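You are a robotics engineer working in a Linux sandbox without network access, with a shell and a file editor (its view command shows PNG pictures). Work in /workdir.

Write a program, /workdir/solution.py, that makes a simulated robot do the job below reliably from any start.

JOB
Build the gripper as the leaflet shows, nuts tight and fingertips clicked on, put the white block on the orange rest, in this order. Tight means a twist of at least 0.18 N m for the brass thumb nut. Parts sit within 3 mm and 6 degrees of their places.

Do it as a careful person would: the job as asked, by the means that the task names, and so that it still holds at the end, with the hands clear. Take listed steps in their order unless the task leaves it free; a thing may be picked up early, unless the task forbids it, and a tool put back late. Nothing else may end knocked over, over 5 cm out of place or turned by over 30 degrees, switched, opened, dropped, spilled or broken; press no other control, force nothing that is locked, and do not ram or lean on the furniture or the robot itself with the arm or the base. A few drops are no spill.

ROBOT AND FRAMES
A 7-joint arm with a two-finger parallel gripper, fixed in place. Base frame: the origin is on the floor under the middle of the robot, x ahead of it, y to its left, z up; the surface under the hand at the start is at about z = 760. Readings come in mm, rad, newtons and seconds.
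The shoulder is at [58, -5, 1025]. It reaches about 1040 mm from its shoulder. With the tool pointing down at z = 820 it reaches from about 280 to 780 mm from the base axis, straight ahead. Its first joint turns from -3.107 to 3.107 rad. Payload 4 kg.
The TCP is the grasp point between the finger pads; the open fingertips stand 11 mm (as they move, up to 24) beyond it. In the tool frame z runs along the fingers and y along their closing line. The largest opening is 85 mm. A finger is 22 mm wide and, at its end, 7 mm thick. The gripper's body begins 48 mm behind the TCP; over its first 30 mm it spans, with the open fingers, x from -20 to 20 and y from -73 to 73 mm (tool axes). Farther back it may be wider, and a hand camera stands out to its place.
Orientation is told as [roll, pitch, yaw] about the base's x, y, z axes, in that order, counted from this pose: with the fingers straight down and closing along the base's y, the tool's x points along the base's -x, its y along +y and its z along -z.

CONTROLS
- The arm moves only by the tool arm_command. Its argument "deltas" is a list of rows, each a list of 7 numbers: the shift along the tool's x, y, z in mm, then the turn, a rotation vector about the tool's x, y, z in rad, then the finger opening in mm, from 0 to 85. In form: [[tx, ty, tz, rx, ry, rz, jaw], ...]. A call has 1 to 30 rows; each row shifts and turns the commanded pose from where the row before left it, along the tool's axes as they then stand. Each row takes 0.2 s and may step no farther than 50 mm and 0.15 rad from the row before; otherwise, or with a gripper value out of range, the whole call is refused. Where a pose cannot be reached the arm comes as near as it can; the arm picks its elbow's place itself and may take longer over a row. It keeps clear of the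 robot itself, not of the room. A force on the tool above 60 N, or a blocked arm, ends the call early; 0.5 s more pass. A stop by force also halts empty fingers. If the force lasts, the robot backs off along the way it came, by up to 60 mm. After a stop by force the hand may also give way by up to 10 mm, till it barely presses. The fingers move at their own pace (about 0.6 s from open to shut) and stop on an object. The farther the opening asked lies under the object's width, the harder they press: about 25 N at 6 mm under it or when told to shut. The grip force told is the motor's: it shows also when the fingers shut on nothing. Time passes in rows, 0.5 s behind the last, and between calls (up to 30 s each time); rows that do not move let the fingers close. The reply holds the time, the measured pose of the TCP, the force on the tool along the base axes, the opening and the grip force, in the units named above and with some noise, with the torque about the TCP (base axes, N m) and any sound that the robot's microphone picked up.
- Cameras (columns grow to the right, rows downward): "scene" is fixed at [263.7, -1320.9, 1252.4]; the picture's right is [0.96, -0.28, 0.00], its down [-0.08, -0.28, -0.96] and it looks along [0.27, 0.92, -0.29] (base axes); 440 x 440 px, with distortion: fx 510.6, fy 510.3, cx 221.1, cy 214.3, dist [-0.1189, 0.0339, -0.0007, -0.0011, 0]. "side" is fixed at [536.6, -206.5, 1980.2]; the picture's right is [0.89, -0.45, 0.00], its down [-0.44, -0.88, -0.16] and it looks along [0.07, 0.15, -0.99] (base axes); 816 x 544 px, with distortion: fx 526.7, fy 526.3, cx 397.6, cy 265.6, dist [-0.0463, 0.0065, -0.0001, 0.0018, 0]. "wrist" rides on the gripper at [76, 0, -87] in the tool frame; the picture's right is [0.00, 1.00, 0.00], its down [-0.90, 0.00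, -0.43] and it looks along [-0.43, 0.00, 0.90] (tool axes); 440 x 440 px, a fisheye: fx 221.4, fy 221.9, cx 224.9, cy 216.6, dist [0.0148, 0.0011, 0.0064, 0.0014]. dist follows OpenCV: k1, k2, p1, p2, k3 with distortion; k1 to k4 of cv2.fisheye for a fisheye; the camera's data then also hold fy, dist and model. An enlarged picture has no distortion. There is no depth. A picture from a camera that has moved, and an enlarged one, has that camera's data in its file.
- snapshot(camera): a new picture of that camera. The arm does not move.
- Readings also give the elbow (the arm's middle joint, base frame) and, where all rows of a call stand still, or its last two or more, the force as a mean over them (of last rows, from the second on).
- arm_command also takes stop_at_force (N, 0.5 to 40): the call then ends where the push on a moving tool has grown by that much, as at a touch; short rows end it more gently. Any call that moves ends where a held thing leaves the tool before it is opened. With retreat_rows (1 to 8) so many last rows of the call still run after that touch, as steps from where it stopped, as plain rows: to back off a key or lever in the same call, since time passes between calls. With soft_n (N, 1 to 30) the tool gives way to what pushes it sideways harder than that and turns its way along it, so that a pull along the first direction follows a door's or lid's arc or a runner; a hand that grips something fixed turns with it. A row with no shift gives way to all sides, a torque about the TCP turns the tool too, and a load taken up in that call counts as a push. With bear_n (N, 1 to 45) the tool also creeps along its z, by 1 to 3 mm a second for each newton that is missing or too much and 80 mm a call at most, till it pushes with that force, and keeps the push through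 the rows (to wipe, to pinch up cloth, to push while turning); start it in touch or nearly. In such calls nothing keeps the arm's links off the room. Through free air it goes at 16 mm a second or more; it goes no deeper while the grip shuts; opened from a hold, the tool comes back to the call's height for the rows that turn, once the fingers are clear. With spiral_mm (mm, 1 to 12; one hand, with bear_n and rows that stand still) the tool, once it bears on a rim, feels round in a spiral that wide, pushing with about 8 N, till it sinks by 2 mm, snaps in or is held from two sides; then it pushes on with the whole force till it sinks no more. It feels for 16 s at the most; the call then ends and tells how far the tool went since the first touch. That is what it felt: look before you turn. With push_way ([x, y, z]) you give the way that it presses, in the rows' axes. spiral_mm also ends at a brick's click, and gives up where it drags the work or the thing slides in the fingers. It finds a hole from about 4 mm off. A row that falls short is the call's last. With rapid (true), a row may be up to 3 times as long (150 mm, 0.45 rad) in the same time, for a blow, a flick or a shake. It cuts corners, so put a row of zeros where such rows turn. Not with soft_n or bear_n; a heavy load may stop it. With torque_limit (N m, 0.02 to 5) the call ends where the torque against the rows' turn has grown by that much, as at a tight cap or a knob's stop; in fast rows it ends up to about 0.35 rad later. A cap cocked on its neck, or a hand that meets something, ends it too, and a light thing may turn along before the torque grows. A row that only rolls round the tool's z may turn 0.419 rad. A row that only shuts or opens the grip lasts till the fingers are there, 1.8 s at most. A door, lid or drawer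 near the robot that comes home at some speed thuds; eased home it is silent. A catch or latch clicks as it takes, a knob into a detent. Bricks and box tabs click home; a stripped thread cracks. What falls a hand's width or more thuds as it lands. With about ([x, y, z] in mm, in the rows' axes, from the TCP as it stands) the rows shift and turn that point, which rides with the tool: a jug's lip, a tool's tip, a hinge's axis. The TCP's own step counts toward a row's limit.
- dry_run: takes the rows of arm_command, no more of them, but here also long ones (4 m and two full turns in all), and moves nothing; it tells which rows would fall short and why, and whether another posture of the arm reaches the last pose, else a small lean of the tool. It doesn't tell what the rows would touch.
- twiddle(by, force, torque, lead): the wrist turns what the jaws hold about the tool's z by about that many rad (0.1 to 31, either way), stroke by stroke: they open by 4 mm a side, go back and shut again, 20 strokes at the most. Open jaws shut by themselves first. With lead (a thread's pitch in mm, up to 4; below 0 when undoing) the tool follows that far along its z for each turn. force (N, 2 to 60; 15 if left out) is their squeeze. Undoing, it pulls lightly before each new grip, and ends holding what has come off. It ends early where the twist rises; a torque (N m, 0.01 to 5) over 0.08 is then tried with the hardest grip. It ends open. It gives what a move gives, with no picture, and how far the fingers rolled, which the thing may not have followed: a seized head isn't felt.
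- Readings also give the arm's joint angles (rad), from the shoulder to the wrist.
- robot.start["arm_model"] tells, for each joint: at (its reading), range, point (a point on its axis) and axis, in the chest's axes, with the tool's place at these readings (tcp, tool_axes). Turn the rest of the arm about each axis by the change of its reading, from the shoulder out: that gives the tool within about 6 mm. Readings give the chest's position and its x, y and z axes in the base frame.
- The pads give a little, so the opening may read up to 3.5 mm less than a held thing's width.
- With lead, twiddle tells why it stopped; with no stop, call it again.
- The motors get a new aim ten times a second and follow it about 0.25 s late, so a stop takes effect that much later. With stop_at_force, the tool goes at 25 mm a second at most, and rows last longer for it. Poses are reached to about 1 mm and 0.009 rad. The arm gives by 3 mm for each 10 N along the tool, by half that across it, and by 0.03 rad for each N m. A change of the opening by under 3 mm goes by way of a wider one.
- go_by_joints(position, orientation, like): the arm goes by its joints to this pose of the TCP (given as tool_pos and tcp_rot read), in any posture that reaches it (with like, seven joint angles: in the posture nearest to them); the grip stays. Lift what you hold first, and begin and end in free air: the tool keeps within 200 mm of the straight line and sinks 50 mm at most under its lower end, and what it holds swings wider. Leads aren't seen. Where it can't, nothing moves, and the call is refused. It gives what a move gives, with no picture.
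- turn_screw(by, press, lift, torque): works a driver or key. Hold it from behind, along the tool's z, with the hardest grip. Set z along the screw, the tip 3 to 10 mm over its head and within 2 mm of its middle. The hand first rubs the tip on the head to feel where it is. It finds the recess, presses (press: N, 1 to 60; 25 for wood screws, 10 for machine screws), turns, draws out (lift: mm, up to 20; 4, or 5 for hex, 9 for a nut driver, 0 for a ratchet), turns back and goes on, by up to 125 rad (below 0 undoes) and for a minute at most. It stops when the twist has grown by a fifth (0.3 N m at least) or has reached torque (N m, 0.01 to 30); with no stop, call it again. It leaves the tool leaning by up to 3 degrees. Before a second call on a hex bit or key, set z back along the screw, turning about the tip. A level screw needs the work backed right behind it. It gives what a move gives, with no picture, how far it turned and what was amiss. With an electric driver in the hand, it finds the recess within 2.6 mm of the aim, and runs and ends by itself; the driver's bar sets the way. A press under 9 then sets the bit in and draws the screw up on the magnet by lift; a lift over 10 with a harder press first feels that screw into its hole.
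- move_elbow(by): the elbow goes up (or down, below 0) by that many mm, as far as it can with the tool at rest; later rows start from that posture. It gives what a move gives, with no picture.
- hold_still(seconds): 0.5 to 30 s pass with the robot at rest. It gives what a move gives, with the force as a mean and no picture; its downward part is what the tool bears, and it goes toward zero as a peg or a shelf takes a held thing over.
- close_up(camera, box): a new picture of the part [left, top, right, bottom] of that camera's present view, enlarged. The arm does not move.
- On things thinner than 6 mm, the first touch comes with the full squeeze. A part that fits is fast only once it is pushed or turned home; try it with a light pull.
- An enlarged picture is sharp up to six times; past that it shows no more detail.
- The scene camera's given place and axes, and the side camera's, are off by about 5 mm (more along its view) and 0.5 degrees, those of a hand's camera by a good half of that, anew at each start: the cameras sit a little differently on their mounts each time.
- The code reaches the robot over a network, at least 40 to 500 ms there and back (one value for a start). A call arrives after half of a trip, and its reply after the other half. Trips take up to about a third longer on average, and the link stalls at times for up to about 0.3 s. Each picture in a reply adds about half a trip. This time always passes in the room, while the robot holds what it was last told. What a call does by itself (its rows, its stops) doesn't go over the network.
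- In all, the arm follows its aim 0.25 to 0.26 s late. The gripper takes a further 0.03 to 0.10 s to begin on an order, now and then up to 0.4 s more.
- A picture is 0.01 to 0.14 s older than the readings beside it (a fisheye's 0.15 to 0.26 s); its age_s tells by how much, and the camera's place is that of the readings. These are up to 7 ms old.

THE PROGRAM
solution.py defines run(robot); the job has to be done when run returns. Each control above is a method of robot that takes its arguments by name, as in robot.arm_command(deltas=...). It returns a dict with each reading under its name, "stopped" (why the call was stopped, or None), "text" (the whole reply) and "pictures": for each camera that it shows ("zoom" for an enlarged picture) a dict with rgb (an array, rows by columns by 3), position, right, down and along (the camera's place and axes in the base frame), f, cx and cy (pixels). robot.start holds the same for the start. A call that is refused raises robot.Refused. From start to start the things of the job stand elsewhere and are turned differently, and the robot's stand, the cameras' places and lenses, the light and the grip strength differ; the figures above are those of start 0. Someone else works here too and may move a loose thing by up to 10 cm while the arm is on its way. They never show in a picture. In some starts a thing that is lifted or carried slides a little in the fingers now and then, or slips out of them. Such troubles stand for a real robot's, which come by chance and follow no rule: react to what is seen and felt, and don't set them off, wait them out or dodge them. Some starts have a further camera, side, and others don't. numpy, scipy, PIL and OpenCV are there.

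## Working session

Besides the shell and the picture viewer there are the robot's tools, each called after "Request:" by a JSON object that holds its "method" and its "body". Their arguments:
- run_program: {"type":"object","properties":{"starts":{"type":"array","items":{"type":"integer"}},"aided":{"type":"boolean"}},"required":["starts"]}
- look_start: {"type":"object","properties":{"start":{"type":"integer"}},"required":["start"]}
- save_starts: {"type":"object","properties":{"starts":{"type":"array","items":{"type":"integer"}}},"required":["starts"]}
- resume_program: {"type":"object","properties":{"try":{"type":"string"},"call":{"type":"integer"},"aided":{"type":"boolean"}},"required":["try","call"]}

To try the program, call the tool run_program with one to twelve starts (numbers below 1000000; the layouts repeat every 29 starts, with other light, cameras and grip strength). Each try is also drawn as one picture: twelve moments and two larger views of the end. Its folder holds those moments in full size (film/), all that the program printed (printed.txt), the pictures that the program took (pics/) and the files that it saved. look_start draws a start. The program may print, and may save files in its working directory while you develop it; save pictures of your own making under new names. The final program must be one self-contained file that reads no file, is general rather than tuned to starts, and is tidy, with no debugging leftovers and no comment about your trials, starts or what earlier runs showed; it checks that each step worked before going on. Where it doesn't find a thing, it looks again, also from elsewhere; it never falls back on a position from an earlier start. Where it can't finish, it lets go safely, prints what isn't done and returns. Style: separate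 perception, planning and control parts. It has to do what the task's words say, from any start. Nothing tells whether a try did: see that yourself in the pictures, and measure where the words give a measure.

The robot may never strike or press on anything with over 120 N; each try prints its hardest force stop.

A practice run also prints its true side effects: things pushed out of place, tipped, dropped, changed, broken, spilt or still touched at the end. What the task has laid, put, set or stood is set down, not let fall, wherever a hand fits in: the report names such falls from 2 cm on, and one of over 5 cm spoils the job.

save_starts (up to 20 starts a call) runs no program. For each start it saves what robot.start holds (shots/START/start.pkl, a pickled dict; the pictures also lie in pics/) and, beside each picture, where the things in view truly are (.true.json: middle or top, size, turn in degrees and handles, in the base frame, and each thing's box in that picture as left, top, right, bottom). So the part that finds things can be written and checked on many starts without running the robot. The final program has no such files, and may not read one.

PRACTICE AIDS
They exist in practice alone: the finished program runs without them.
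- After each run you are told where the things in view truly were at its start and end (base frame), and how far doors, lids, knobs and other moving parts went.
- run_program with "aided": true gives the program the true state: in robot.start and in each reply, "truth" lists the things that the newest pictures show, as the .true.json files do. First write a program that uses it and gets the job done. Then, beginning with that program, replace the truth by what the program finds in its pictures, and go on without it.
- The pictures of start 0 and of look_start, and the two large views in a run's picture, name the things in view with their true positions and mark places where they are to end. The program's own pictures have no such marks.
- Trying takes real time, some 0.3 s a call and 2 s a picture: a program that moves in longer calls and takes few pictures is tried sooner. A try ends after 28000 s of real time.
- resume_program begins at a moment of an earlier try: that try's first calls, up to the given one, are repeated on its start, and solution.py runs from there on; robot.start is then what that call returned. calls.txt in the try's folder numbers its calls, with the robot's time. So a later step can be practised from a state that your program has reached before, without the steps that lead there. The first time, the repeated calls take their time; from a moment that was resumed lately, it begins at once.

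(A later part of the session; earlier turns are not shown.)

```bash
cd /workdir && cat src/s30_find.py
```

```text
# ======================================================================================
# Perception: finding the loose parts
# ======================================================================================

EDGE_BINS, TEMPLATE_POINTS = 12, 48
Sighting = namedtuple("Sighting", "kind frame grade evidence")
# Rotations of a part, each with the height of the part's middle over its lowest point.
Attitudes = namedtuple("Attitudes", "rotations heights spacing")


class Ground:
    """The table, and the boards and boxes that lie on it as (solid, frame).

    A part that leans on something there may have its middle higher than when it lies flat, by `prop` at the most.
    """

    def __init__(self, table_z, prop=12.0):
        self.table_z, self.prop, self.slabs = table_z, prop, []

    def height(self, points, margin=0.0):
        heights = np.full(np.shape(points)[:-1], self.table_z)
        for solid, frame in self.slabs:
            over = np.all(np.abs(apply(inverse(frame), points)[..., :2]) < solid.high[:2] + margin, axis=-1)
            heights = np.where(over, np.maximum(heights, frame[2, 3] + solid.high[2]), heights)
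        return heights

    def gap(self, points, margin=0.0):
        return float(np.min(points[:, 2] - self.height(points, margin)))


def sphere_points(count):
    z = 1 - 2 * (np.arange(count) + 0.5) / count
    around = np.arange(count) * np.pi * (3 - np.sqrt(5))
    return np.c_[np.sqrt(1 - z * z) * np.cos(around), np.sqrt(1 - z * z) * np.sin(around), z]


VIEW_DIRECTIONS = sphere_points(240)


def fair_weights(places, normals, weights, near):
    """Weights for edge points in a picture such that edges which fall together count once,
    and such that all sides of the outline count about alike, however short they are."""
    offsets = places[:, None] - places
    crowd = (dot(offsets, offsets) < near ** 2) & (np.abs(normals @ normals.T) > 0.8)
    once = weights / crowd.sum(1)
    outward = normals * np.where(dot(normals, places - places.mean(0)) < 0, -1, 1)[:, None]
    alike = (outward @ outward.T > 0.92) @ once
    return once, once / (alike + 0.06 * once.sum())


@lru_cache(maxsize=None)
def template_points(solid):
    """For each of the view directions, a fixed number of the edge points that show from there."""
    table = []
    for direction in VIEW_DIRECTIONS:
        index, outline = solid.edges_seen_from(solid.centre + 300 * direction)
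        axes = axes_along(direction, X)[:, :2]
        normals = unit(np.cross(solid.tangents[index], direction) @ axes)
        weights = solid.weights[index] * np.where(outline, 1.0, 0.6)
        weights = np.cumsum(fair_weights(solid.points[index] @ axes, normals, weights, 2.6)[1])
        shares = (np.arange(TEMPLATE_POINTS) + 0.5) / TEMPLATE_POINTS
        table.append(index[np.searchsorted(weights, shares * weights[-1])])
    return np.array(table)


@lru_cache(maxsize=None)
def attitudes(kind, spacing, anyhow, prop):
    """The ways in which a part may lie, about an angle apart: the usual ones, or anyhow."""
    solid, ups = kind.solid, []
    depth = solid.centre - solid.corners
    for up in np.vstack([Z, Y, -Y, X, -X, -Z, sphere_points(1500)]):
        is_new = not ups or np.max(kind.twins @ up @ np.transpose(ups)) < np.cos(spacing)
        if is_new and np.max(depth @ up) < np.max(depth[:, 2]) + prop and (anyhow or kind.is_usual(up)):
            ups.append(up)
    yaws = np.linspace(0, 2 * np.pi, 4 * int(max(0.3 * solid.radius, 5)), endpoint=False)
    rotations = np.array([turn(Z * yaw) @ turn(shortest_turn(up, Z)) for up in ups for yaw in yaws])
    return Attitudes(rotations, np.max(rotations[:, 2] @ depth.T, axis=1), spacing)


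def colour_classes(rgb):
    """For each colour of parts, which pixels could have it."""
    hue, saturation, value = hue_saturation_value(rgb)
    brownish_or_bluish = ((hue > 8) & (hue < 50) & (value < 0.6)) | ((hue > 180) & (hue < 212))
    pale = saturation < np.where(brownish_or_bluish, 0.17, 0.3)
    red = ((hue < 11) | (hue > 335)) & (saturation > 0.25) & (value > 0.2)
    brass = (hue > 29) & (hue < 70) & (saturation > 0.45)
    return {"grey": pale, "white": pale & (value > 0.35), "red": red,
            "brass": brass | ((value > 0.9) & (hue < 100)),
            "blue": (hue > 198) & (hue < 235) & (saturation > 0.38),
            "dark": (pale & (value < 0.6)) | red | brass}


def turn_apart(kind, a, b):
    """The angle between two rotations of a part, given its symmetry."""
    return np.arccos(np.clip((np.max(np.einsum("ij,kij->k", a.T @ b, kind.twins)) - 1) / 2, -1, 1))


class Scan:
    """A picture laid flat on a level chart, for finding parts by their colours and outlines."""

    BORDER = 90

    def __init__(self, view, middle, half):
        self.view, self.chart = view, Chart(pose(middle), half, half, 1.0)
        self.known = view.shows(view.project(self.chart.points), 1)
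        smooth = cv2.GaussianBlur(view.rgb, (0, 0), max(0.3, 0.4 / view.pixel_size(middle)))
        self.rgb = self.chart.painted(smooth, view.project)
        self.explained = np.zeros(self.known.shape, np.uint8)

    def flattened(self, points):
        """The chart's cells in which points show."""
        eye = self.view.eye
        return self.chart.cells(eye + (points - eye) * (self.chart.frame[2, 3] - eye[2]) / (points - eye)[..., 2:])

    def explain(self, things):
        """Leaves the edges of known things, given as (solid, frame), out of the search."""
        for solid, frame in things:
            points = apply(frame, solid.points[solid.edges_seen_from(apply(inverse(frame), self.view.eye))[0]])
            for cell in np.rint(self.flattened(points[~self.view.blocked(points)])).astype(int):
                cv2.circle(self.explained, tuple(map(int, cell)), 2, 1, -1)

    @cached_property
    def responses(self):
        """For each direction, how clear an edge across it runs through or near each cell."""
        smooth = cv2.GaussianBlur(self.rgb.astype(np.float32), (0, 0), 0.7)
        by_x, by_y = cv2.Sobel(smooth, -1, 1, 0, scale=0.125), cv2.Sobel(smooth, -1, 0, 1, scale=0.125)
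        xx, yy, xy = (by_x * by_x).mean(2), (by_y * by_y).mean(2), (by_x * by_y).mean(2)
        contrast = np.maximum(np.sqrt(xx + yy) - 0.5, 0) / (cv2.blur(smooth.mean(2), (5, 5)) + 40)
        contrast *= cv2.erode(self.known.astype(np.uint8), np.ones((7, 7), np.uint8)) * (1 - self.explained)
        peak = contrast / np.maximum(cv2.dilate(contrast, np.ones((3, 3), np.uint8)), 1e-6)
        strength, doubled = peak ** 2 * contrast / (contrast + 0.02), np.arctan2(2 * xy, xx - yy)
        layers = []
        for angle in np.arange(EDGE_BINS) * 2 * np.pi / EDGE_BINS:
            layer = strength * np.maximum(np.cos(doubled - angle), 0) ** 2
            layers.append(sum(cv2.dilate(layer, cv2.getStructuringElement(cv2.MORPH_ELLIPSE, (size, size)))
                              for size in (3, 5, 7)) / 3)
        border = (0, 0), (self.BORDER, self.BORDER), (self.BORDER, self.BORDER)
        return np.pad((255 * np.array(layers)).astype(np.uint8), border)

    @cached_property
    def seeds(self):
        """For each colour of parts, the cells where the middle of such a part could show."""
        filled = np.where(self.known[..., None], self.rgb, np.median(self.rgb[self.known], axis=0).astype(np.uint8))
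        usual = cv2.medianBlur(filled, 71).astype(int)
        change = filled - usual
        odd = np.abs(change).max(2) + 1.5 * np.ptp(change, axis=2) > 14 + 0.12 * usual.max(2)
        colour, bright = colour_classes(self.rgb), self.rgb.max(2)

        def patches(mask, least_width, margin):
            discs = [cv2.getStructuringElement(cv2.MORPH_ELLIPSE, (size, size))
                     for size in (least_width, least_width + 2 * margin)]
            return cv2.dilate(cv2.erode(mask.astype(np.uint8), discs[0]), discs[1]) > 0

        marks = (colour["red"] | colour["brass"]) & odd & (bright > 70)
        return {"grey": patches(odd & colour["grey"] & (bright > 50), 7, 1),
                "white": patches(odd & colour["white"] & (bright > 140), 4, 3),
                "brass": patches(odd & colour["brass"] & (bright > 70), 6, 3),
                "blue": patches(odd & colour["blue"], 9, 0),
                "red": patches(colour["red"] & (bright > 90), 29, -6),
                "dark": (patches(odd & colour["dark"] & (bright < 140), 11, 2)
                         | patches(marks, 3, 16) & patches(colour["dark"], 11, 0) & ~patches(marks, 15, 4))}

    def search(self, kind, cells, floor_z, choices, keep):
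        """The best distinct poses of a part whose middle shows in one of the cells, as (score, frame)."""
        solid, eye = kind.solid, self.view.eye
        rotations, heights, spacing = choices

        def middles(cell, z):
            ray = self.chart.places(cell) - eye
            return eye + ray * (np.asarray(z)[..., None] - eye[2]) / ray[2]

        centres = middles(cells.mean(0), floor_z + heights)
        facing = np.einsum("nji,nj->ni", rotations, eye - centres) @ VIEW_DIRECTIONS.T
        index = template_points(solid)[np.argmax(facing, axis=1)]
        points = centres[:, None] + (solid.points[index] - solid.centre) @ rotations.transpose(0, 2, 1)
        flat = self.flattened(points)
        along = self.flattened(points + solid.tangents[index] @ rotations.transpose(0, 2, 1)) - flat
        bins = np.rint(np.arctan2(-along[..., 0], along[..., 1]) * EDGE_BINS / np.pi).astype(np.int32) % EDGE_BINS
        offsets = np.clip(np.rint(flat - cells.mean(0)), -self.BORDER, self.BORDER).astype(np.int32) + self.BORDER
        rows, columns = self.responses.shape[1:]
        places = (bins * rows + offsets[..., 1]) * columns + offsets[..., 0]
        scores = np.zeros((len(rotations), len(cells)), np.uint16)
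        for place in places.T:
            scores += self.responses.ravel()[place[:, None] + cells[:, 1] * columns + cells[:, 0]]
        found = []
        for best in np.argsort(scores.max(1))[::-1][:40 * keep]:
            rotation, cell = rotations[best], np.argmax(scores[best])
            if all(turn_apart(kind, rotation, other[:3, :3]) > 1.4 * spacing for _, other in found):
                place = middles(cells[cell], floor_z + heights[best]) - rotation @ solid.centre
                found.append((scores[best, cell] / (255 * TEMPLATE_POINTS), pose(place, rotation)))
                if len(found) == keep:
                    break
        return found


def middle_of(kind, frame):
    return apply(frame, kind.solid.centre)


def misfit(kind, frame, goal):
    """How far a part is from a goal, as a share of what the job allows (3 mm and 6 degrees)."""
    askew = turn_apart(kind, frame[:3, :3], goal[:3, :3])
    if kind.is_round:
        askew = min(angle_between(frame[:3, :3] @ twin[:, 2], goal[:3, 2]) for twin in kind.twins)
    return max(length(middle_of(kind, frame) - middle_of(kind, goal)) / 3, askew / (6 * DEG))


def colour_grade(view, kind, frame):
    """How well (0 to 1) a part's outline is filled with its colour, and holds that colour in."""
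    points = apply(frame, kind.solid.skin)
    pixels, size = view.project(points), view.pixel_size(middle_of(kind, frame))
    shown = view.shows(pixels[::3]) & ~view.blocked(points[::3])
    if shown.sum() < 10:
        return 0.0
    inside = sample(view.rgb, pixels[::3][shown][None])
    coloured = colour_classes(inside)[kind.colour][0]
    corner = pixels.min(0) - 10 / size
    cells = np.rint((pixels - corner) * size).astype(int)
    mask = np.ones(cells.max(0) + 11, np.uint8)
    mask[cells[:, 0], cells[:, 1]] = 0
    ring = corner + np.argwhere(np.abs(cv2.distanceTransform(mask, cv2.DIST_L2, 3) - 4) < 0.6) / size
    outside = sample(view.rgb, ring[None])[0].astype(float)
    own = np.median(inside[0], axis=0)
    leak = np.mean(np.abs(outside - own).max(1) + np.ptp(outside - own, axis=1) < 6 + 0.08 * own.max())
    return min(1.0, 0.25 + coloured.mean()) * min(1.0, 0.2 + shown.mean()) * np.clip(1.1 - 2 * leak, 0.5, 1)


def edge_grade(view, kind, frame):
    """How well (0 to 1) a picture bears out a part's edges, and how much edge there is to see."""
    matches = match_edges(view, kind.solid, frame, 2.4, limit=300)
    if matches is None:
        return 0.0, 0.0
    near = 2.6 / view.pixel_size(middle_of(kind, frame))
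    once, fair = fair_weights(matches.pixels, matches.normals, matches.weights, near)
    hits = matches.strength * np.exp(-0.5 * (matches.offsets / 1.2) ** 2)
    return np.average(hits, weights=fair), 5.2 * once.sum()


def judged(views, kind, frame, by_colour=True):
    """A sighting: how well the pictures bear out its edges and colour, and how much edge it explains."""
    grades, edges = np.transpose([edge_grade(view, kind, frame) for view in views])
    grade = np.mean(grades * [colour_grade(view, kind, frame) if by_colour else 1.0 for view in views])
    return Sighting(kind, frame, grade, (grade - 0.3) * edges.mean())


def fit_on_ground(view, kind, frame, ground):
    """A part's pose from one picture: how far away it is follows from its lying on the ground."""
    for reach, rounds in ((4.0, 5), (2.5, 4)):
        ray = middle_of(kind, frame) - view.eye
        drop = np.clip(ground.gap(apply(frame, kind.solid.corners), -2), -12, 12)
        frame = shifted(frame, -ray * drop / ray[2])
        frame = fit_pose([view], kind.solid, frame, reach, springs=np.diag([0, 0, 10, 0, 0, 0]), rounds=rounds)
    return frame


def overlap(a, b):
    """Whether two sightings claim the same room, and so cannot both be true."""
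    if length(middle_of(a.kind, a.frame) - middle_of(b.kind, b.frame)) > a.kind.solid.radius + b.kind.solid.radius:
        return False
    small, large = sorted((a, b), key=lambda sighting: sighting.kind.solid.radius)
    points = [apply(sighting.frame, sighting.kind.solid.skin)[:, :2] for sighting in (small, large)]
    return np.mean(cKDTree(points[1]).query(points[0][::5])[0] < 2.5) > 0.4


def distinct(sightings):
    kept = []
    for sighting in sorted(sightings, key=lambda sighting: -sighting.evidence):
        if not any(overlap(sighting, other) for other in kept):
            kept.append(sighting)
    return kept


def find_parts(scan, kinds, ground, allowed, tumbled):
    """Sightings of loose parts in the allowed cells of a wide picture's scan. Tumbled kinds may lie anyhow."""
    sightings = []
    for kind in kinds:
        cells = np.argwhere((scan.seeds[kind.colour] & scan.known & allowed)[::3, ::3])[:, ::-1] * 3
        groups, guesses = cells[:, 0] // 45 * 100 + cells[:, 1] // 45, []
        for group in np.unique(groups):
            some = cells[groups == group]
            floor_z = min(ground.height(scan.chart.places(some)).mean(), ground.table_z + BOARD.high[2])
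            guesses += scan.search(kind, some, floor_z, attitudes(kind, 28 * DEG, kind in tumbled, ground.prop), keep=2)
        tried = []
        for score, frame in sorted(guesses, key=lambda guess: -guess[0]):
            rivals = [other for other, place in tried if length(place - middle_of(kind, frame)) < kind.solid.radius]
            if score > 0.36 and len(rivals) < 3 and score > 0.85 * max(rivals, default=0):
                tried.append((score, middle_of(kind, frame)))
                sighting = judged([scan.view], kind, fit_on_ground(scan.view, kind, frame, ground))
                if sighting.grade > 0.3:
                    sightings.append(sighting)
    return distinct(sightings)


def settled(views, kind, frame, ground):
    """The best sighting near a pose. A part that may well lie flat on one of its sides is taken to."""
    solid = kind.solid
    free = judged(views, kind, fit_pose(views, solid, frame, 1.5, rounds=5))
    up = free.frame[2, :3]
    sides = [Z, -Z] + ([unit(up * (1, 1, 0))] if kind.is_round else [X, -X, Y, -Y])
    side = max(sides, key=lambda side: side @ up)
    if angle_between(side, up) > 25 * DEG:
        return free
    level = turned_about(free.frame, shortest_turn(free.frame[:3, :3] @ side, Z), middle_of(kind, free.frame))
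    level = fit_pose(views, solid, level, 2.5, springs=level_springs(False), rounds=7)
    gap = ground.gap(apply(level, solid.corners), -1)
    if abs(gap) < 2.5:
        level = fit_pose(views, solid, shifted(level, -Z * gap), 1.0, springs=level_springs(True), rounds=4)
    level = judged(views, kind, level)
    return level if level.grade > free.grade - (0.07 if abs(gap) < 2.5 else 0.0) else free


def line_darkness(views, frame, line, normals, across):
    """How much darker a line on a part is than what lies a step across it, or None where it does not show."""
    profiles = []
    lines = apply(frame, line + np.linspace(-2, 2, 17)[:, None, None] * across)
    for view in views:
        facing = (dot(normals @ frame[:3, :3].T, unit(view.eye - lines[8])) > 0.25) & ~view.blocked(lines[8])
        if facing.any():
            profiles.append(np.log(sample(view.rgb, view.project(lines[:, facing])).mean(2) + 10))
    if not profiles:
        return None
    profile = np.hstack(profiles).mean(1)
    return float(np.max(np.minimum(profile[:-8], profile[8:]) - profile[4:-4]))


def right_way_up(views, frame):
    """A fingertip's outline is the same upside down, but it has a slot below and a groove near its top."""
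    places, directions = spread_along(rectangle(-15, 15, -10.85, 10.85), 0.5)

    def likelihood(option):
        groove = line_darkness(views, option, at_height(places, GROOVE_Z), np.cross(at_height(directions, 0), Z), Z)
        slot = line_darkness(views, option, np.linspace(-5 * X, 5 * X, 20), -Z, 4.5 * Y)
        return (groove or 0.0) + (0.0 if slot is None else min(slot, 0.3) - 0.12)

    return max(frame, turned_about(frame, frame[:3, 0] * np.pi, middle_of(FINGERTIP, frame)), key=likelihood)


def identify(views, kinds, near, ground, tumbled=()):
    """The sighting that best explains close pictures of the spot near a point."""
    guesses, floor_z = [], float(ground.height(near))
    for view in views:
        scan = Scan(view, near, max(kind.solid.radius for kind in kinds) + 25)
        cells = np.argwhere(np.linalg.norm(scan.chart.points - near, axis=2)[::2, ::2] < 15)[:, ::-1] * 2
        for kind in kinds:
            found = scan.search(kind, cells, floor_z, attitudes(kind, 16 * DEG, kind in tumbled, ground.prop), keep=5)
            guesses += [(score, kind, frame, view) for score, frame in found]
    guesses.sort(key=lambda guess: -guess[0] * guess[1].solid.radius ** 0.2)

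    def fitted(kind, guess):
        sighting = judged(views, kind, fit_pose(views, kind.solid, guess, 5.0, rounds=10))
        afloat = abs(ground.gap(apply(sighting.frame, kind.solid.corners), -1))
        return sighting._replace(evidence=sighting.evidence * np.clip(1.1 - afloat / 25, 0.6, 1))

    best = max((fitted(kind, fit_on_ground(view, kind, frame, ground)) for _, kind, frame, view in guesses[:12]),
               key=lambda sighting: sighting.evidence)
    if best.kind in tumbled:
        waist = best.kind.pinches[0].frame
        overturned = fitted(best.kind, best.frame @ waist @ pose(rotation=turn(X * np.pi)) @ inverse(waist))
        best = max(best, overturned, key=lambda sighting: sighting.evidence)
    best = settled(views, best.kind, best.frame, ground)
    return best._replace(frame=right_way_up(views, best.frame)) if best.kind is FINGERTIP else best


def find_slabs(views, solid, chart, masks):
    """Mats or boards, as (solid, frame), from the large patches of masks; a patch may show only a part of one."""
    fits, kept = [], []
    for mask, least_width in itertools.product(masks, (13, 4)):
        for patch, *sides, _ in chart.rectangles(opened(mask, least_width)):
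            is_known = any(grade > 0.75 and length((frame - patch)[:3, 3]) < solid.high[1] for grade, frame in fits)
            if 1.4 < np.prod(sides / solid.high[:2]) < 8 and not is_known:
                for way_x, way_y, yaw in itertools.product((1, -1), (1, -1), (0, np.pi / 2)):
                    spare = np.divide(sides, 2) - np.abs(turn(Z * yaw) @ solid.high)[:2]
                    guess = patch @ flat_pose(*spare * (way_x, way_y), -solid.high[2], yaw)
                    frame = fit_pose(views, solid, guess, 12, springs=level_springs(True))
                    fits.append((support(views, solid, frame, tolerance=2.0), frame))
    for grade, frame in sorted(fits, key=lambda fit: -fit[0]):
        if grade > 0.5 and all(length((frame - other)[:3, 3]) > 2 * solid.high[1] for other in kept):
            kept.append(frame)
    return [(solid, frame) for frame in kept]


def find_mats(views, jig):
    """The blue mats at the two ends of the jig."""
    chart = Chart(jig @ pose(Z * MAT.high[2]), 700, 300, 3.0)
    colours = [cv2.split(chart.painted(view.rgb, view.project)) for view in views]
    beside_jig = np.abs(apply(inverse(jig), chart.points)[..., 0]) > JIG.high[0] + 6
    mats = find_slabs(views, MAT, chart, [
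        beside_jig & np.any([(red < most_red * blue) & (blue > least_blue) for red, _, blue in colours], axis=0)
        for least_blue in (90, 130) for most_red in (0.87, 0.94, 0.78)])
    return [(solid, frame) for solid, frame in mats if abs(apply(inverse(jig), frame[:3, 3])[1]) < 170]


def find_board(views, jig):
    """The dark board behind the jig."""
    chart = Chart(jig @ pose((0, JIG.high[1] + 200, BOARD.high[2])), 500, 195, 3.0)
    colours = [cv2.split(cv2.blur(chart.painted(view.rgb, view.project), (3, 3))) for view in views]
    return find_slabs(views, BOARD, chart, [
        np.any([(red < most_red * green) & (green > 8) & (green < 150) for red, green, _ in colours], axis=0)
        for most_red in (1.02, 0.96, 1.08, 1.14)])


def find_block(view, table_z):
    """The best sighting of the white block in a wide picture, at whatever height it lies, or None."""
    chart = Chart(pose(view.ground_point(table_z)), 330, 330, 1.5)
    _, saturation, value = hue_saturation_value(chart.painted(view.rgb, view.project))
    masks = [opened((saturation < most) & (value > 0.6), 9) for most in (0.15, 0.05)]
    size, sightings = BLOCK.solid.high - BLOCK.solid.low, []
    for patch, long_side, short_side, fill in itertools.chain(*map(chart.rectangles, masks)):
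        for top in table_z + size[2] + np.arange(0, 200, 15):
            scale = (view.eye[2] - top) / (view.eye[2] - table_z)
            spare = size[0] - scale * long_side
            if fill > 0.8 and 0.9 < scale * short_side / size[1] < 1.35 and -14 < spare < 55:
                middle = view.eye + scale * (patch[:3, 3] - view.eye) - Z * size[2]
                for end in (-1, 1) if spare > 8 else (0,):
                    guess = pose(middle + end * spare / 2 * patch[:3, 0], patch[:3, :3])
                    sightings.append(judged([view], BLOCK, fit_pose([view], BLOCK.solid, guess, 5,
                                                                    springs=level_springs(False))))
    return max(sightings, key=lambda sighting: sighting.grade, default=None)


def find_carton(views, block, table_z):
    """The box on which the block lies, as (solid, frame)."""
    height = block[2, 3] - table_z
    carton = slab_shape(*CARTON_SIZE, height)
    frames = [fit_pose(views, carton, shifted(block @ flat_pose(x, y, 0, yaw * DEG), -height * Z), 10,
                       springs=level_springs(True))
              for x, y, yaw in itertools.product((-36, -18, 0, 18, 36), (-8, 8), (-8, 0, 8))]
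    return carton, max(frames, key=partial(support, views, carton))


def find_in_hand(view, kind, expected):
    """Where a held part is: about where it is expected, unless it has clearly sunk or pitched between the pads."""
    axes, pivot = view.tool[:3, :3], apply(view.tool, 18 * Z)
    at_pads = block_diag(axes.T, axes.T)
    at_pads[:3, 3:] = axes.T @ np.cross(pivot - middle_of(kind, expected), np.eye(3))

    def fitted(guess, sink_spring, pitch_spring):
        springs = at_pads.T @ np.diag([12, 40, sink_spring, 3e4, pitch_spring, 1.5e4]) @ at_pads
        return judged([view], kind, fit_pose([view], kind.solid, guess, 2.0, springs=springs), by_colour=False)

    kept = fitted(expected, 12, 1.5e4)
    slid = max((fitted(shifted(turned_about(expected, axes[:, 1] * pitch, pivot), -sink * way_out(view.tool)), 2, 1e3)
                for sink in (1, 3.5, 6, 8.5) for pitch in (0, -0.1, 0.1)), key=lambda sighting: sighting.grade)
    return slid if slid.grade > kept.grade + 0.07 else kept


def find_on_seat(views, kind, seat):
    """Where a part is that should be seated: level and fully down, unless the pictures clearly show otherwise."""
    def fitted(height, springs):
        frame = fit_pose(views, kind.solid, shifted(seat, height * Z), 3.5, springs=springs, rounds=12)
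        return judged(views, kind, frame, by_colour=False)

    down = fitted(0, level_springs(True))
    raised = max((fitted(height, np.diag([0, 0, 0, 2e3, 2e3, 0])) for height in (0, 3, 6, 10, 14, 19, 25)),
                 key=lambda sighting: sighting.grade)
    return raised if raised.grade > down.grade + 0.08 else down
```

```bash
cd /workdir && cat src/s75_scout.py src/s40_state.py
```

```text
class Pilot:
    """Flies the hand over the bench."""

    def __init__(self, arm, bench):
        self.arm, self.bench = arm, bench

    def airspace(self, unseen_height=55):
        return Airspace(self.arm.reach, self.bench, unseen_height)

    def body(self, load=None):
        """Points of the hand, and of what it holds, in the tool's frame."""
        hand = [box_lattice(hand_boxes(opening), (3, 4, 8)).reshape(-1, 3)
                for opening in (self.arm.jaw, self.arm.width)]
        return np.vstack(hand + ([] if load is None else [apply(load.in_tool, load.kind.solid.skin[::4])]))

    def go(self, goal, load=None):
        """Goes to a pose. A load is carried low where the hand need not lean much."""
        arm = self.arm
        if load and max(lean_of(arm.aim), lean_of(goal)) < 32 * DEG:
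            *path, last = self.airspace(33).low_path(arm.aim, arm.joints, goal, self.body(load))
            arm.move([*path, last])
        else:
            first, last = self.airspace().route(arm.aim, arm.joints, goal, self.body(load))
            if not np.allclose(first, arm.aim):
                arm.move([first])
        arm.swing_to(last)
        if np.allclose(last, goal):
            arm.move([goal], pause=1)
        elif not arm.follow([goal], step=5.0, pause=2, stop_at_force=6):
            arm.move([last], step=10.0)
            raise Setback("the hand met something on its way down")

    def go_to_see(self, target, seen_at, yaw):
        """Brings the hand to where it has a point at a given place before it, with nothing in between."""
        airspace, body = self.airspace(), self.body()
        screens = self.bench.assembly() + self.bench.cartons()
        ring = target + at_height(circle(0, 0, 12), 8)

        def hidden_share(tool):
            eye = apply(tool, CAMERA_IN_TOOL[:3, 3])
            return max((solid.hides(apply(inverse(frame), ring), apply(inverse(frame), eye)).mean()
                        for solid, frame in screens), default=0.0)

        for farther in (0, 25, 60):
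            tools = [tool for tool in self.arm.reach.viewpoints(target, seen_at + farther * Z, yaw)[:120]
                     if airspace.headroom(tool, body) > 8]
            for tool in sorted(tools[:40], key=lambda tool: round(3 * hidden_share(tool)))[:9:4]:
                try:
                    return self.go(tool)
                except Unreachable:
                    continue
        raise Setback("there is no place to look from")


class Scout:
    """Takes the pictures, and keeps what is known of the bench up to date."""

    FAR, NEAR = (60, 0, 290), ((90, -45, 105), (15, 45, 90))
    TILES = ((-160, -90), (-480, -90), (-480, 150), (-160, 150), (160, 150), (480, 150), (480, -90), (160, -90))
    BACK_TILES = ((-140, 300), (-400, 300), (120, 300))
    # Looks at the jig: the point in its frame, where that is before the hand, the hand's turn, the picture's radius.
    JIG_LOOKS = (((-60, 0, 50), (90, 0, 110), -100, 110), ((-60, 0, 50), (0, 0, 85), -100, 80),
                 ((50, 0, 60), (10, 0, 100), 0, 100), ((50, 0, 60), (100, 0, 90), 100, 100),
                 ((-60, 0, 50), (0, 0, 85), 100, 80))

    def __init__(self, pilot):
        self.pilot, self.arm, self.bench = pilot, pilot.arm, pilot.bench
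        self.camera = Camera(self.arm)

    def picture(self, target, radius):
        return self.camera.zoom(target, radius, self.bench.assembly() + self.bench.cartons())

    def look(self, target, seen_at, yaw, radius):
        self.pilot.go_to_see(target, np.array(seen_at, float), yaw)
        return self.picture(target, radius)

    def places_for_jig(self):
        """Where the first pictures show something like the orange rest, then places all round the front."""
        rests = [entry for picture in self.arm.robot.start["pictures"].values()
                 for entry in orange_rests(picture["rgb"], partial(lens_pixels, picture), TABLE_Z)]
        for _, frame in sorted(rests, key=lambda entry: entry[0])[:4]:
            yield frame[:3, 3]
        for azimuth in (0, 30, -30, 60, -60):
            yield np.r_[(self.arm.reach.shoulder + turn(Z * azimuth * DEG) @ X * 460)[:2], TABLE_Z + DECK_Z]

    def find_jig(self):
        for place in self.places_for_jig():
            view = self.look(place, (40, 0, 250), self.arm.reach.easy_yaw(place), 200)
            for _, rest in orange_rests(view.rgb, view.project, TABLE_Z)[:2]:
                grade, jig = fit_jig_roughly([view], rest)
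                if grade > 0.25 and self.measure_jig(jig):
                    return
        raise Setback("the jig was not found")

    def measure_jig(self, jig):
        """Measures the jig's pose and the camera's mount; tells whether the jig is really there."""
        views, easy_yaw = [], self.arm.reach.easy_yaw(jig[:3, 3])
        for point, seen_at, spin, radius in self.JIG_LOOKS:
            self.pilot.go_to_see(apply(jig, point), np.array(seen_at, float), easy_yaw + spin * DEG)
            views.append(self.picture(apply(jig, point), radius))
        mount, jig = calibrate(views, *guess_mount(views, jig), hold_height=False)
        if support(views, JIG, jig) < 0.4:
            return False
        self.bench.jig = jig
        jig[2, 3] = self.bench.ground.table_z = self.felt_height(apply(jig, REST_MIDDLE)) - DECK_Z
        self.camera.mount, self.bench.jig = calibrate(views, mount, jig, hold_height=True)
        return True

    def felt_height(self, point):
        """The height of a surface near a point, by two light touches with the shut fingers."""
        arm = self.arm
        arm.set_jaw(0)
        above = pose(point + Z * (tip_reach(0) + 22), turn(Z * arm.reach.easy_yaw(point)) @ DOWN)
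        self.pilot.go(above)
        for depth, step in ((44, 2.0), (8, 0.8)):
            if arm.follow([shifted(arm.aim, -depth * Z)], step=step, stop_at_force=3):
                raise Setback("the fingers did not feel the orange rest")
            height = arm.pose[2, 3] - tip_reach(0)
            arm.move([shifted(arm.aim, 4 * Z)], pause=1)
        arm.move([above])
        return height

    def overview(self, place):
        self.arm.jaw = WIDEST
        place = np.r_[place[:2], self.bench.ground.table_z]
        return self.look(place, self.FAR, heading(self.bench.jig[:3, 1]) + np.pi, 195)

    def glimpse(self, views):
        """Renews what is known of the loose parts in wide pictures."""
        bench = self.bench
        kinds = [kind for kind in bench.unseated_kinds()
                 if kind is not BLOCK or (kind in bench.tumbled and not bench.has(BLOCK))]
        for part in bench.glimpsed + bench.examined:
            if part.kind in kinds and any(view.shows(view.project(part.frame[:3, 3]), 40) for view in views):
                bench.forget(part)
        for view in views:
            scan = Scan(view, view.ground_point(bench.ground.table_z + 12), 250)
            allowed = bench.open_ground(scan) & bench.is_in_work_area(scan.chart.points, 20)
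            bench.note_glimpses(find_parts(scan, kinds, bench.ground, allowed, bench.tumbled))

    def survey(self, shift=0.0):
        """Looks over the whole work area, and behind it too if the block does not show there."""
        bench = self.bench
        views = [self.overview(apply(bench.jig, (x + shift * np.sign(x), y, 0))) for x, y in self.TILES]
        if sum(solid is MAT for solid, _ in bench.ground.slabs) < 2:
            bench.ground.slabs = bench.cartons() + find_mats(views, bench.jig) + find_board(views, bench.jig)
        self.seek_block(views)
        for x, y in self.BACK_TILES:
            if not bench.has(BLOCK):
                self.seek_block([self.overview(apply(bench.jig, (x + shift, y, 0)))])
        self.glimpse(views)

    def seek_block(self, views):
        """Follows up what looks like the white block in wide pictures, and notes the box that it lies on."""
        if self.bench.has(BLOCK):
            return
        ground, found = self.bench.ground, []
        glimpses = [sighting for sighting in (find_block(view, ground.table_z) for view in views)
                    if sighting and not self.bench.is_over_jig(sighting.frame[:3, 3])]
        for glimpse in sorted(distinct(glimpses), key=lambda sighting: -sighting.grade)[:3]:
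            middle = middle_of(BLOCK, glimpse.frame)
            yaw = self.arm.reach.easy_yaw(middle)
            wide = self.look(middle, (70, -50, 190), yaw, 150)
            glimpse = find_block(wide, ground.table_z) or glimpse
            pair = [wide, self.look(middle_of(BLOCK, glimpse.frame), (0, 50, 120), yaw, 85)]
            frame = fit_pose(pair, BLOCK.solid, glimpse.frame, 8, springs=level_springs(False), rounds=14)
            found.append((judged(pair, BLOCK, frame), pair))
            if found[-1][0].grade > 0.7:
                break
        if found:
            block, pair = max(found, key=lambda entry: entry[0].grade)
            if block.grade > BLOCK.sure:
                self.bench.note_examined(block)
                if block.frame[2, 3] > ground.table_z + 20 and not self.bench.cartons():
                    ground.slabs.append(find_carton(views + pair, block.frame, ground.table_z))

    def examine(self, glimpse):
        """Looks closely at a glimpsed part, from two sides."""
        bench = self.bench
        kinds = [kind for kind in bench.unseated_kinds()
                 if kind is glimpse.kind or kind.colour == glimpse.kind.colour == "grey"]
        with suppress(Setback):
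            if kinds:
                middle, radius = middle_of(glimpse.kind, glimpse.frame), max(kind.solid.radius for kind in kinds) + 20
                yaw = self.arm.reach.easy_yaw(middle)
                yaw += wrap(2 * (heading(glimpse.frame[:3, 0]) - yaw)) / 2 * (glimpse.kind.colour == "grey")
                self.arm.jaw = WIDEST
                views = [self.look(middle, seen_at, yaw, radius) for seen_at in self.NEAR]
                part = identify(views, kinds, middle, bench.ground_under(glimpse), bench.tumbled)
                if part.grade > part.kind.sure - 0.05 * (part.kind in bench.tumbled) and bench.is_possible(part):
                    bench.note_examined(part)
        bench.forget(glimpse)

    def follow_leads(self, kind):
        """Examines what may be a part of a kind, the likeliest first, till one is found."""
        bench = self.bench
        for _ in range(8):
            leads = [glimpse for glimpse in bench.glimpsed
                     if glimpse.kind is kind or glimpse.kind.colour == kind.colour == "grey"]
            if leads and not bench.has(kind):
                self.examine(max(leads, key=lambda lead: lead.grade + 0.3 * (lead.kind is kind)))

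    def locate(self, kind):
        """A loose part of a kind, seen closely enough to take it, with its neighbours seen closely too."""
        bench = self.bench
        for search in (None, self.survey, partial(self.search_jig, kind), partial(self.survey, 70)):
            if search:
                search()
                bench.tumbled.add(kind)
            self.follow_leads(kind)
            for part in sorted(bench.examined, key=lambda part: -part.grade - bench.is_over_jig(part.frame[:3, 3])):
                if part.kind is kind:
                    for neighbour in bench.neighbours(part, 35):
                        if any(neighbour is glimpse for glimpse in bench.glimpsed):
                            self.examine(neighbour)
                    if any(part is other for other in bench.examined):
                        return part
        raise Impasse(f"no {kind.name} was found")

    def confirm(self, part):
        """How a part's pose has to be corrected, by a picture from where the hand now is."""
        middle = middle_of(part.kind, part.frame)
        view = self.picture(middle, part.kind.solid.radius + 12)
        springs = np.diag([3, 3, 300] + [3e6, 3e6, 1e3])
        frame = fit_pose([view], part.kind.solid, part.frame, 2.5, springs=springs)
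        seen = judged([view], part.kind, frame, by_colour=False)
        if seen.grade < 0.33 or length(middle_of(part.kind, seen.frame) - middle) > 3:
            raise Setback("it is no longer where it was seen")
        return seen.frame @ inverse(part.frame)

    def in_hand(self, load):
        """The load, with its pose in the tool's frame as a picture shows it."""
        kind = load.kind
        view = self.picture(middle_of(kind, self.arm.pose @ load.in_tool), kind.solid.radius + 10)
        return load._replace(in_tool=inverse(view.tool) @ find_in_hand(view, kind, view.tool @ load.in_tool).frame)

    def inspect(self, kind, seat):
        """The sighting of a part that should lie on its seat, from two sides."""
        self.arm.jaw = WIDEST
        middle, yaw = middle_of(kind, seat), yaw_of(self.arm.aim)
        views = [self.look(middle, seen_at, yaw, kind.solid.radius + 20) for seen_at in self.NEAR[::-1]]
        return find_on_seat(views, kind, seat)

    def check_seat(self, step):
        """Takes note of a part that lies on its seat or just over it, so that it is fitted anew."""
        part = self.inspect(step.kind, self.bench.jig @ step.seat)
        if part.grade > 0.5:
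            self.bench.note_examined(part)

    def search_jig(self, kind):
        """Looks from three sides for a part that has fallen onto the jig."""
        bench, views = self.bench, []
        self.arm.jaw = WIDEST
        for x, spin in ((-55, 0), (55, 0), (0, np.pi)):
            middle = apply(bench.jig, (x, 0, PLATE_Z))
            views.append(self.look(middle, (60, 0, 190), self.arm.reach.easy_yaw(middle) + np.pi / 2 + spin, 150))
        bench.note_glimpses(find_on_jig(views, kind, bench)[:3])


class Bench:
    """What is known of the work place: the jig, what is seated on it, and the loose parts as last seen."""

    # The strip along the table's edge, in the jig's frame, in which loose parts are looked for.
    WORK_AREA = np.array([(-640, -330), (640, 290)])

    def __init__(self):
        self.ground, self.jig = Ground(TABLE_Z), None
        self.seated, self.glimpsed, self.examined, self.felt, self.tumbled = [], [], [], [], set()

    def assembly(self):
        """The jig and the seated parts, as (solid, frame)."""
        return ([] if self.jig is None else [(JIG, self.jig)]) + [(part.kind.solid, part.frame) for part in self.seated]

    def things(self, but=None):
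        loose = [(part.kind.solid, part.frame) for part in self.glimpsed + self.examined if part is not but]
        return self.assembly() + loose + self.felt

    def cartons(self):
        return [(solid, frame) for solid, frame in self.ground.slabs if solid not in (MAT, BOARD)]

    def is_over_jig(self, point, margin=0.0):
        return bool(np.all(np.abs(apply(inverse(self.jig), point)[:2]) < JIG.high[:2] + margin))

    def is_in_work_area(self, points, margin=0.0):
        places = apply(inverse(self.jig), points)[..., :2]
        return np.all((places > self.WORK_AREA[0] - margin) & (places < self.WORK_AREA[1] + margin), axis=-1)

    def is_possible(self, part):
        """Whether a sighting lies in the work area, and takes no room that the jig or a seated part has."""
        skin = apply(part.frame, part.kind.solid.skin) + 3 * Z
        on_seat = [other for other in self.seated if other.kind.colour == part.kind.colour
                   and length(middle_of(other.kind, other.frame) - middle_of(part.kind, part.frame)) < 7]
        taken = np.any([solid.contains(apply(inverse(frame), skin)) for solid, frame in self.assembly()], axis=0)
        return self.is_in_work_area(middle_of(part.kind, part.frame)) and not on_seat and taken.mean() < 0.2

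    def ground_under(self, part):
        """What a part lies on: on the jig, that may be at any height."""
        if self.is_over_jig(middle_of(part.kind, part.frame), 5):
            return Ground(apply(part.frame, part.kind.solid.corners)[:, 2].min(), prop=40.0)
        return self.ground

    def has(self, kind):
        """Whether a loose part of a kind has been seen closely."""
        return any(part.kind is kind for part in self.examined)

    def unseated_kinds(self):
        return list(dict.fromkeys(step.kind for step in STEPS[len(self.seated):]))

    def forget(self, part):
        self.glimpsed = [other for other in self.glimpsed if other is not part]
        self.examined = [other for other in self.examined if other is not part]

    def note_glimpses(self, sightings):
        self.glimpsed = [sighting for sighting in distinct(self.glimpsed + list(filter(self.is_possible, sightings)))
                         if not any(overlap(sighting, other) for other in self.examined)]

    def note_examined(self, part):
        for other in self.glimpsed + self.examined:
            if overlap(part, other):
                self.forget(other)
        self.examined.append(part)

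    def note_touch(self, tool, opening):
        """Notes that something unseen stands under one of the open fingers."""
        for side, pad in zip((1, -1), apply(tool, box_lattice(hand_boxes(opening)[:2]))):
            x, y, _ = apply(tool, (0, side * (opening / 2 + PATCH.high[0]), tip_reach(opening)))
            self.felt.append((PATCH, flat_pose(x, y, pad[:, 2].min() - 1.5 - PATCH.high[2], heading(tool[:3, 1]))))

    def neighbours(self, part, within):
        """What has only been glimpsed, next to a part or on the jig."""
        tree = cKDTree(apply(part.frame, part.kind.solid.corners)[:, :2])
        return [other for other in self.glimpsed if self.is_over_jig(middle_of(other.kind, other.frame))
                or tree.query(apply(other.frame, other.kind.solid.skin)[::10, :2])[0].min() < within]

    def open_ground(self, scan):
        """The cells of a scan in which neither the jig nor a carton shows."""
        mask = np.ones(scan.known.shape, np.uint8)
        for solid, frame in self.assembly() + self.cartons():
            cells = scan.flattened(apply(frame, solid.corners))
            cv2.fillConvexPoly(mask, cv2.convexHull(np.clip(cells, -3000, 3000).astype(np.int32)), 0)
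        return mask > 0


def find_on_jig(views, kind, bench):
    """Sightings of a part that lies on the jig at any of its levels, as all of the pictures bear them out."""
    guesses = []
    for view in views:
        scan = Scan(view, view.ground_point(bench.jig[2, 3] + PLATE_Z), 190)
        scan.explain(bench.assembly())
        for level, prop in ((BASE_Z, 40.0), (PLATE_Z, 25.0), (DECK_Z - 4, 12.0)):
            ground = Ground(bench.jig[2, 3] + level, prop)
            guesses += find_parts(scan, [kind], ground, ~bench.open_ground(scan), [kind])
    sightings = [judged(views, kind, fit_pose(views, kind.solid, guess.frame, 7)) for guess in guesses]
    return distinct(sighting for sighting in sightings if sighting.grade > 0.28 and bench.is_possible(sighting))
```

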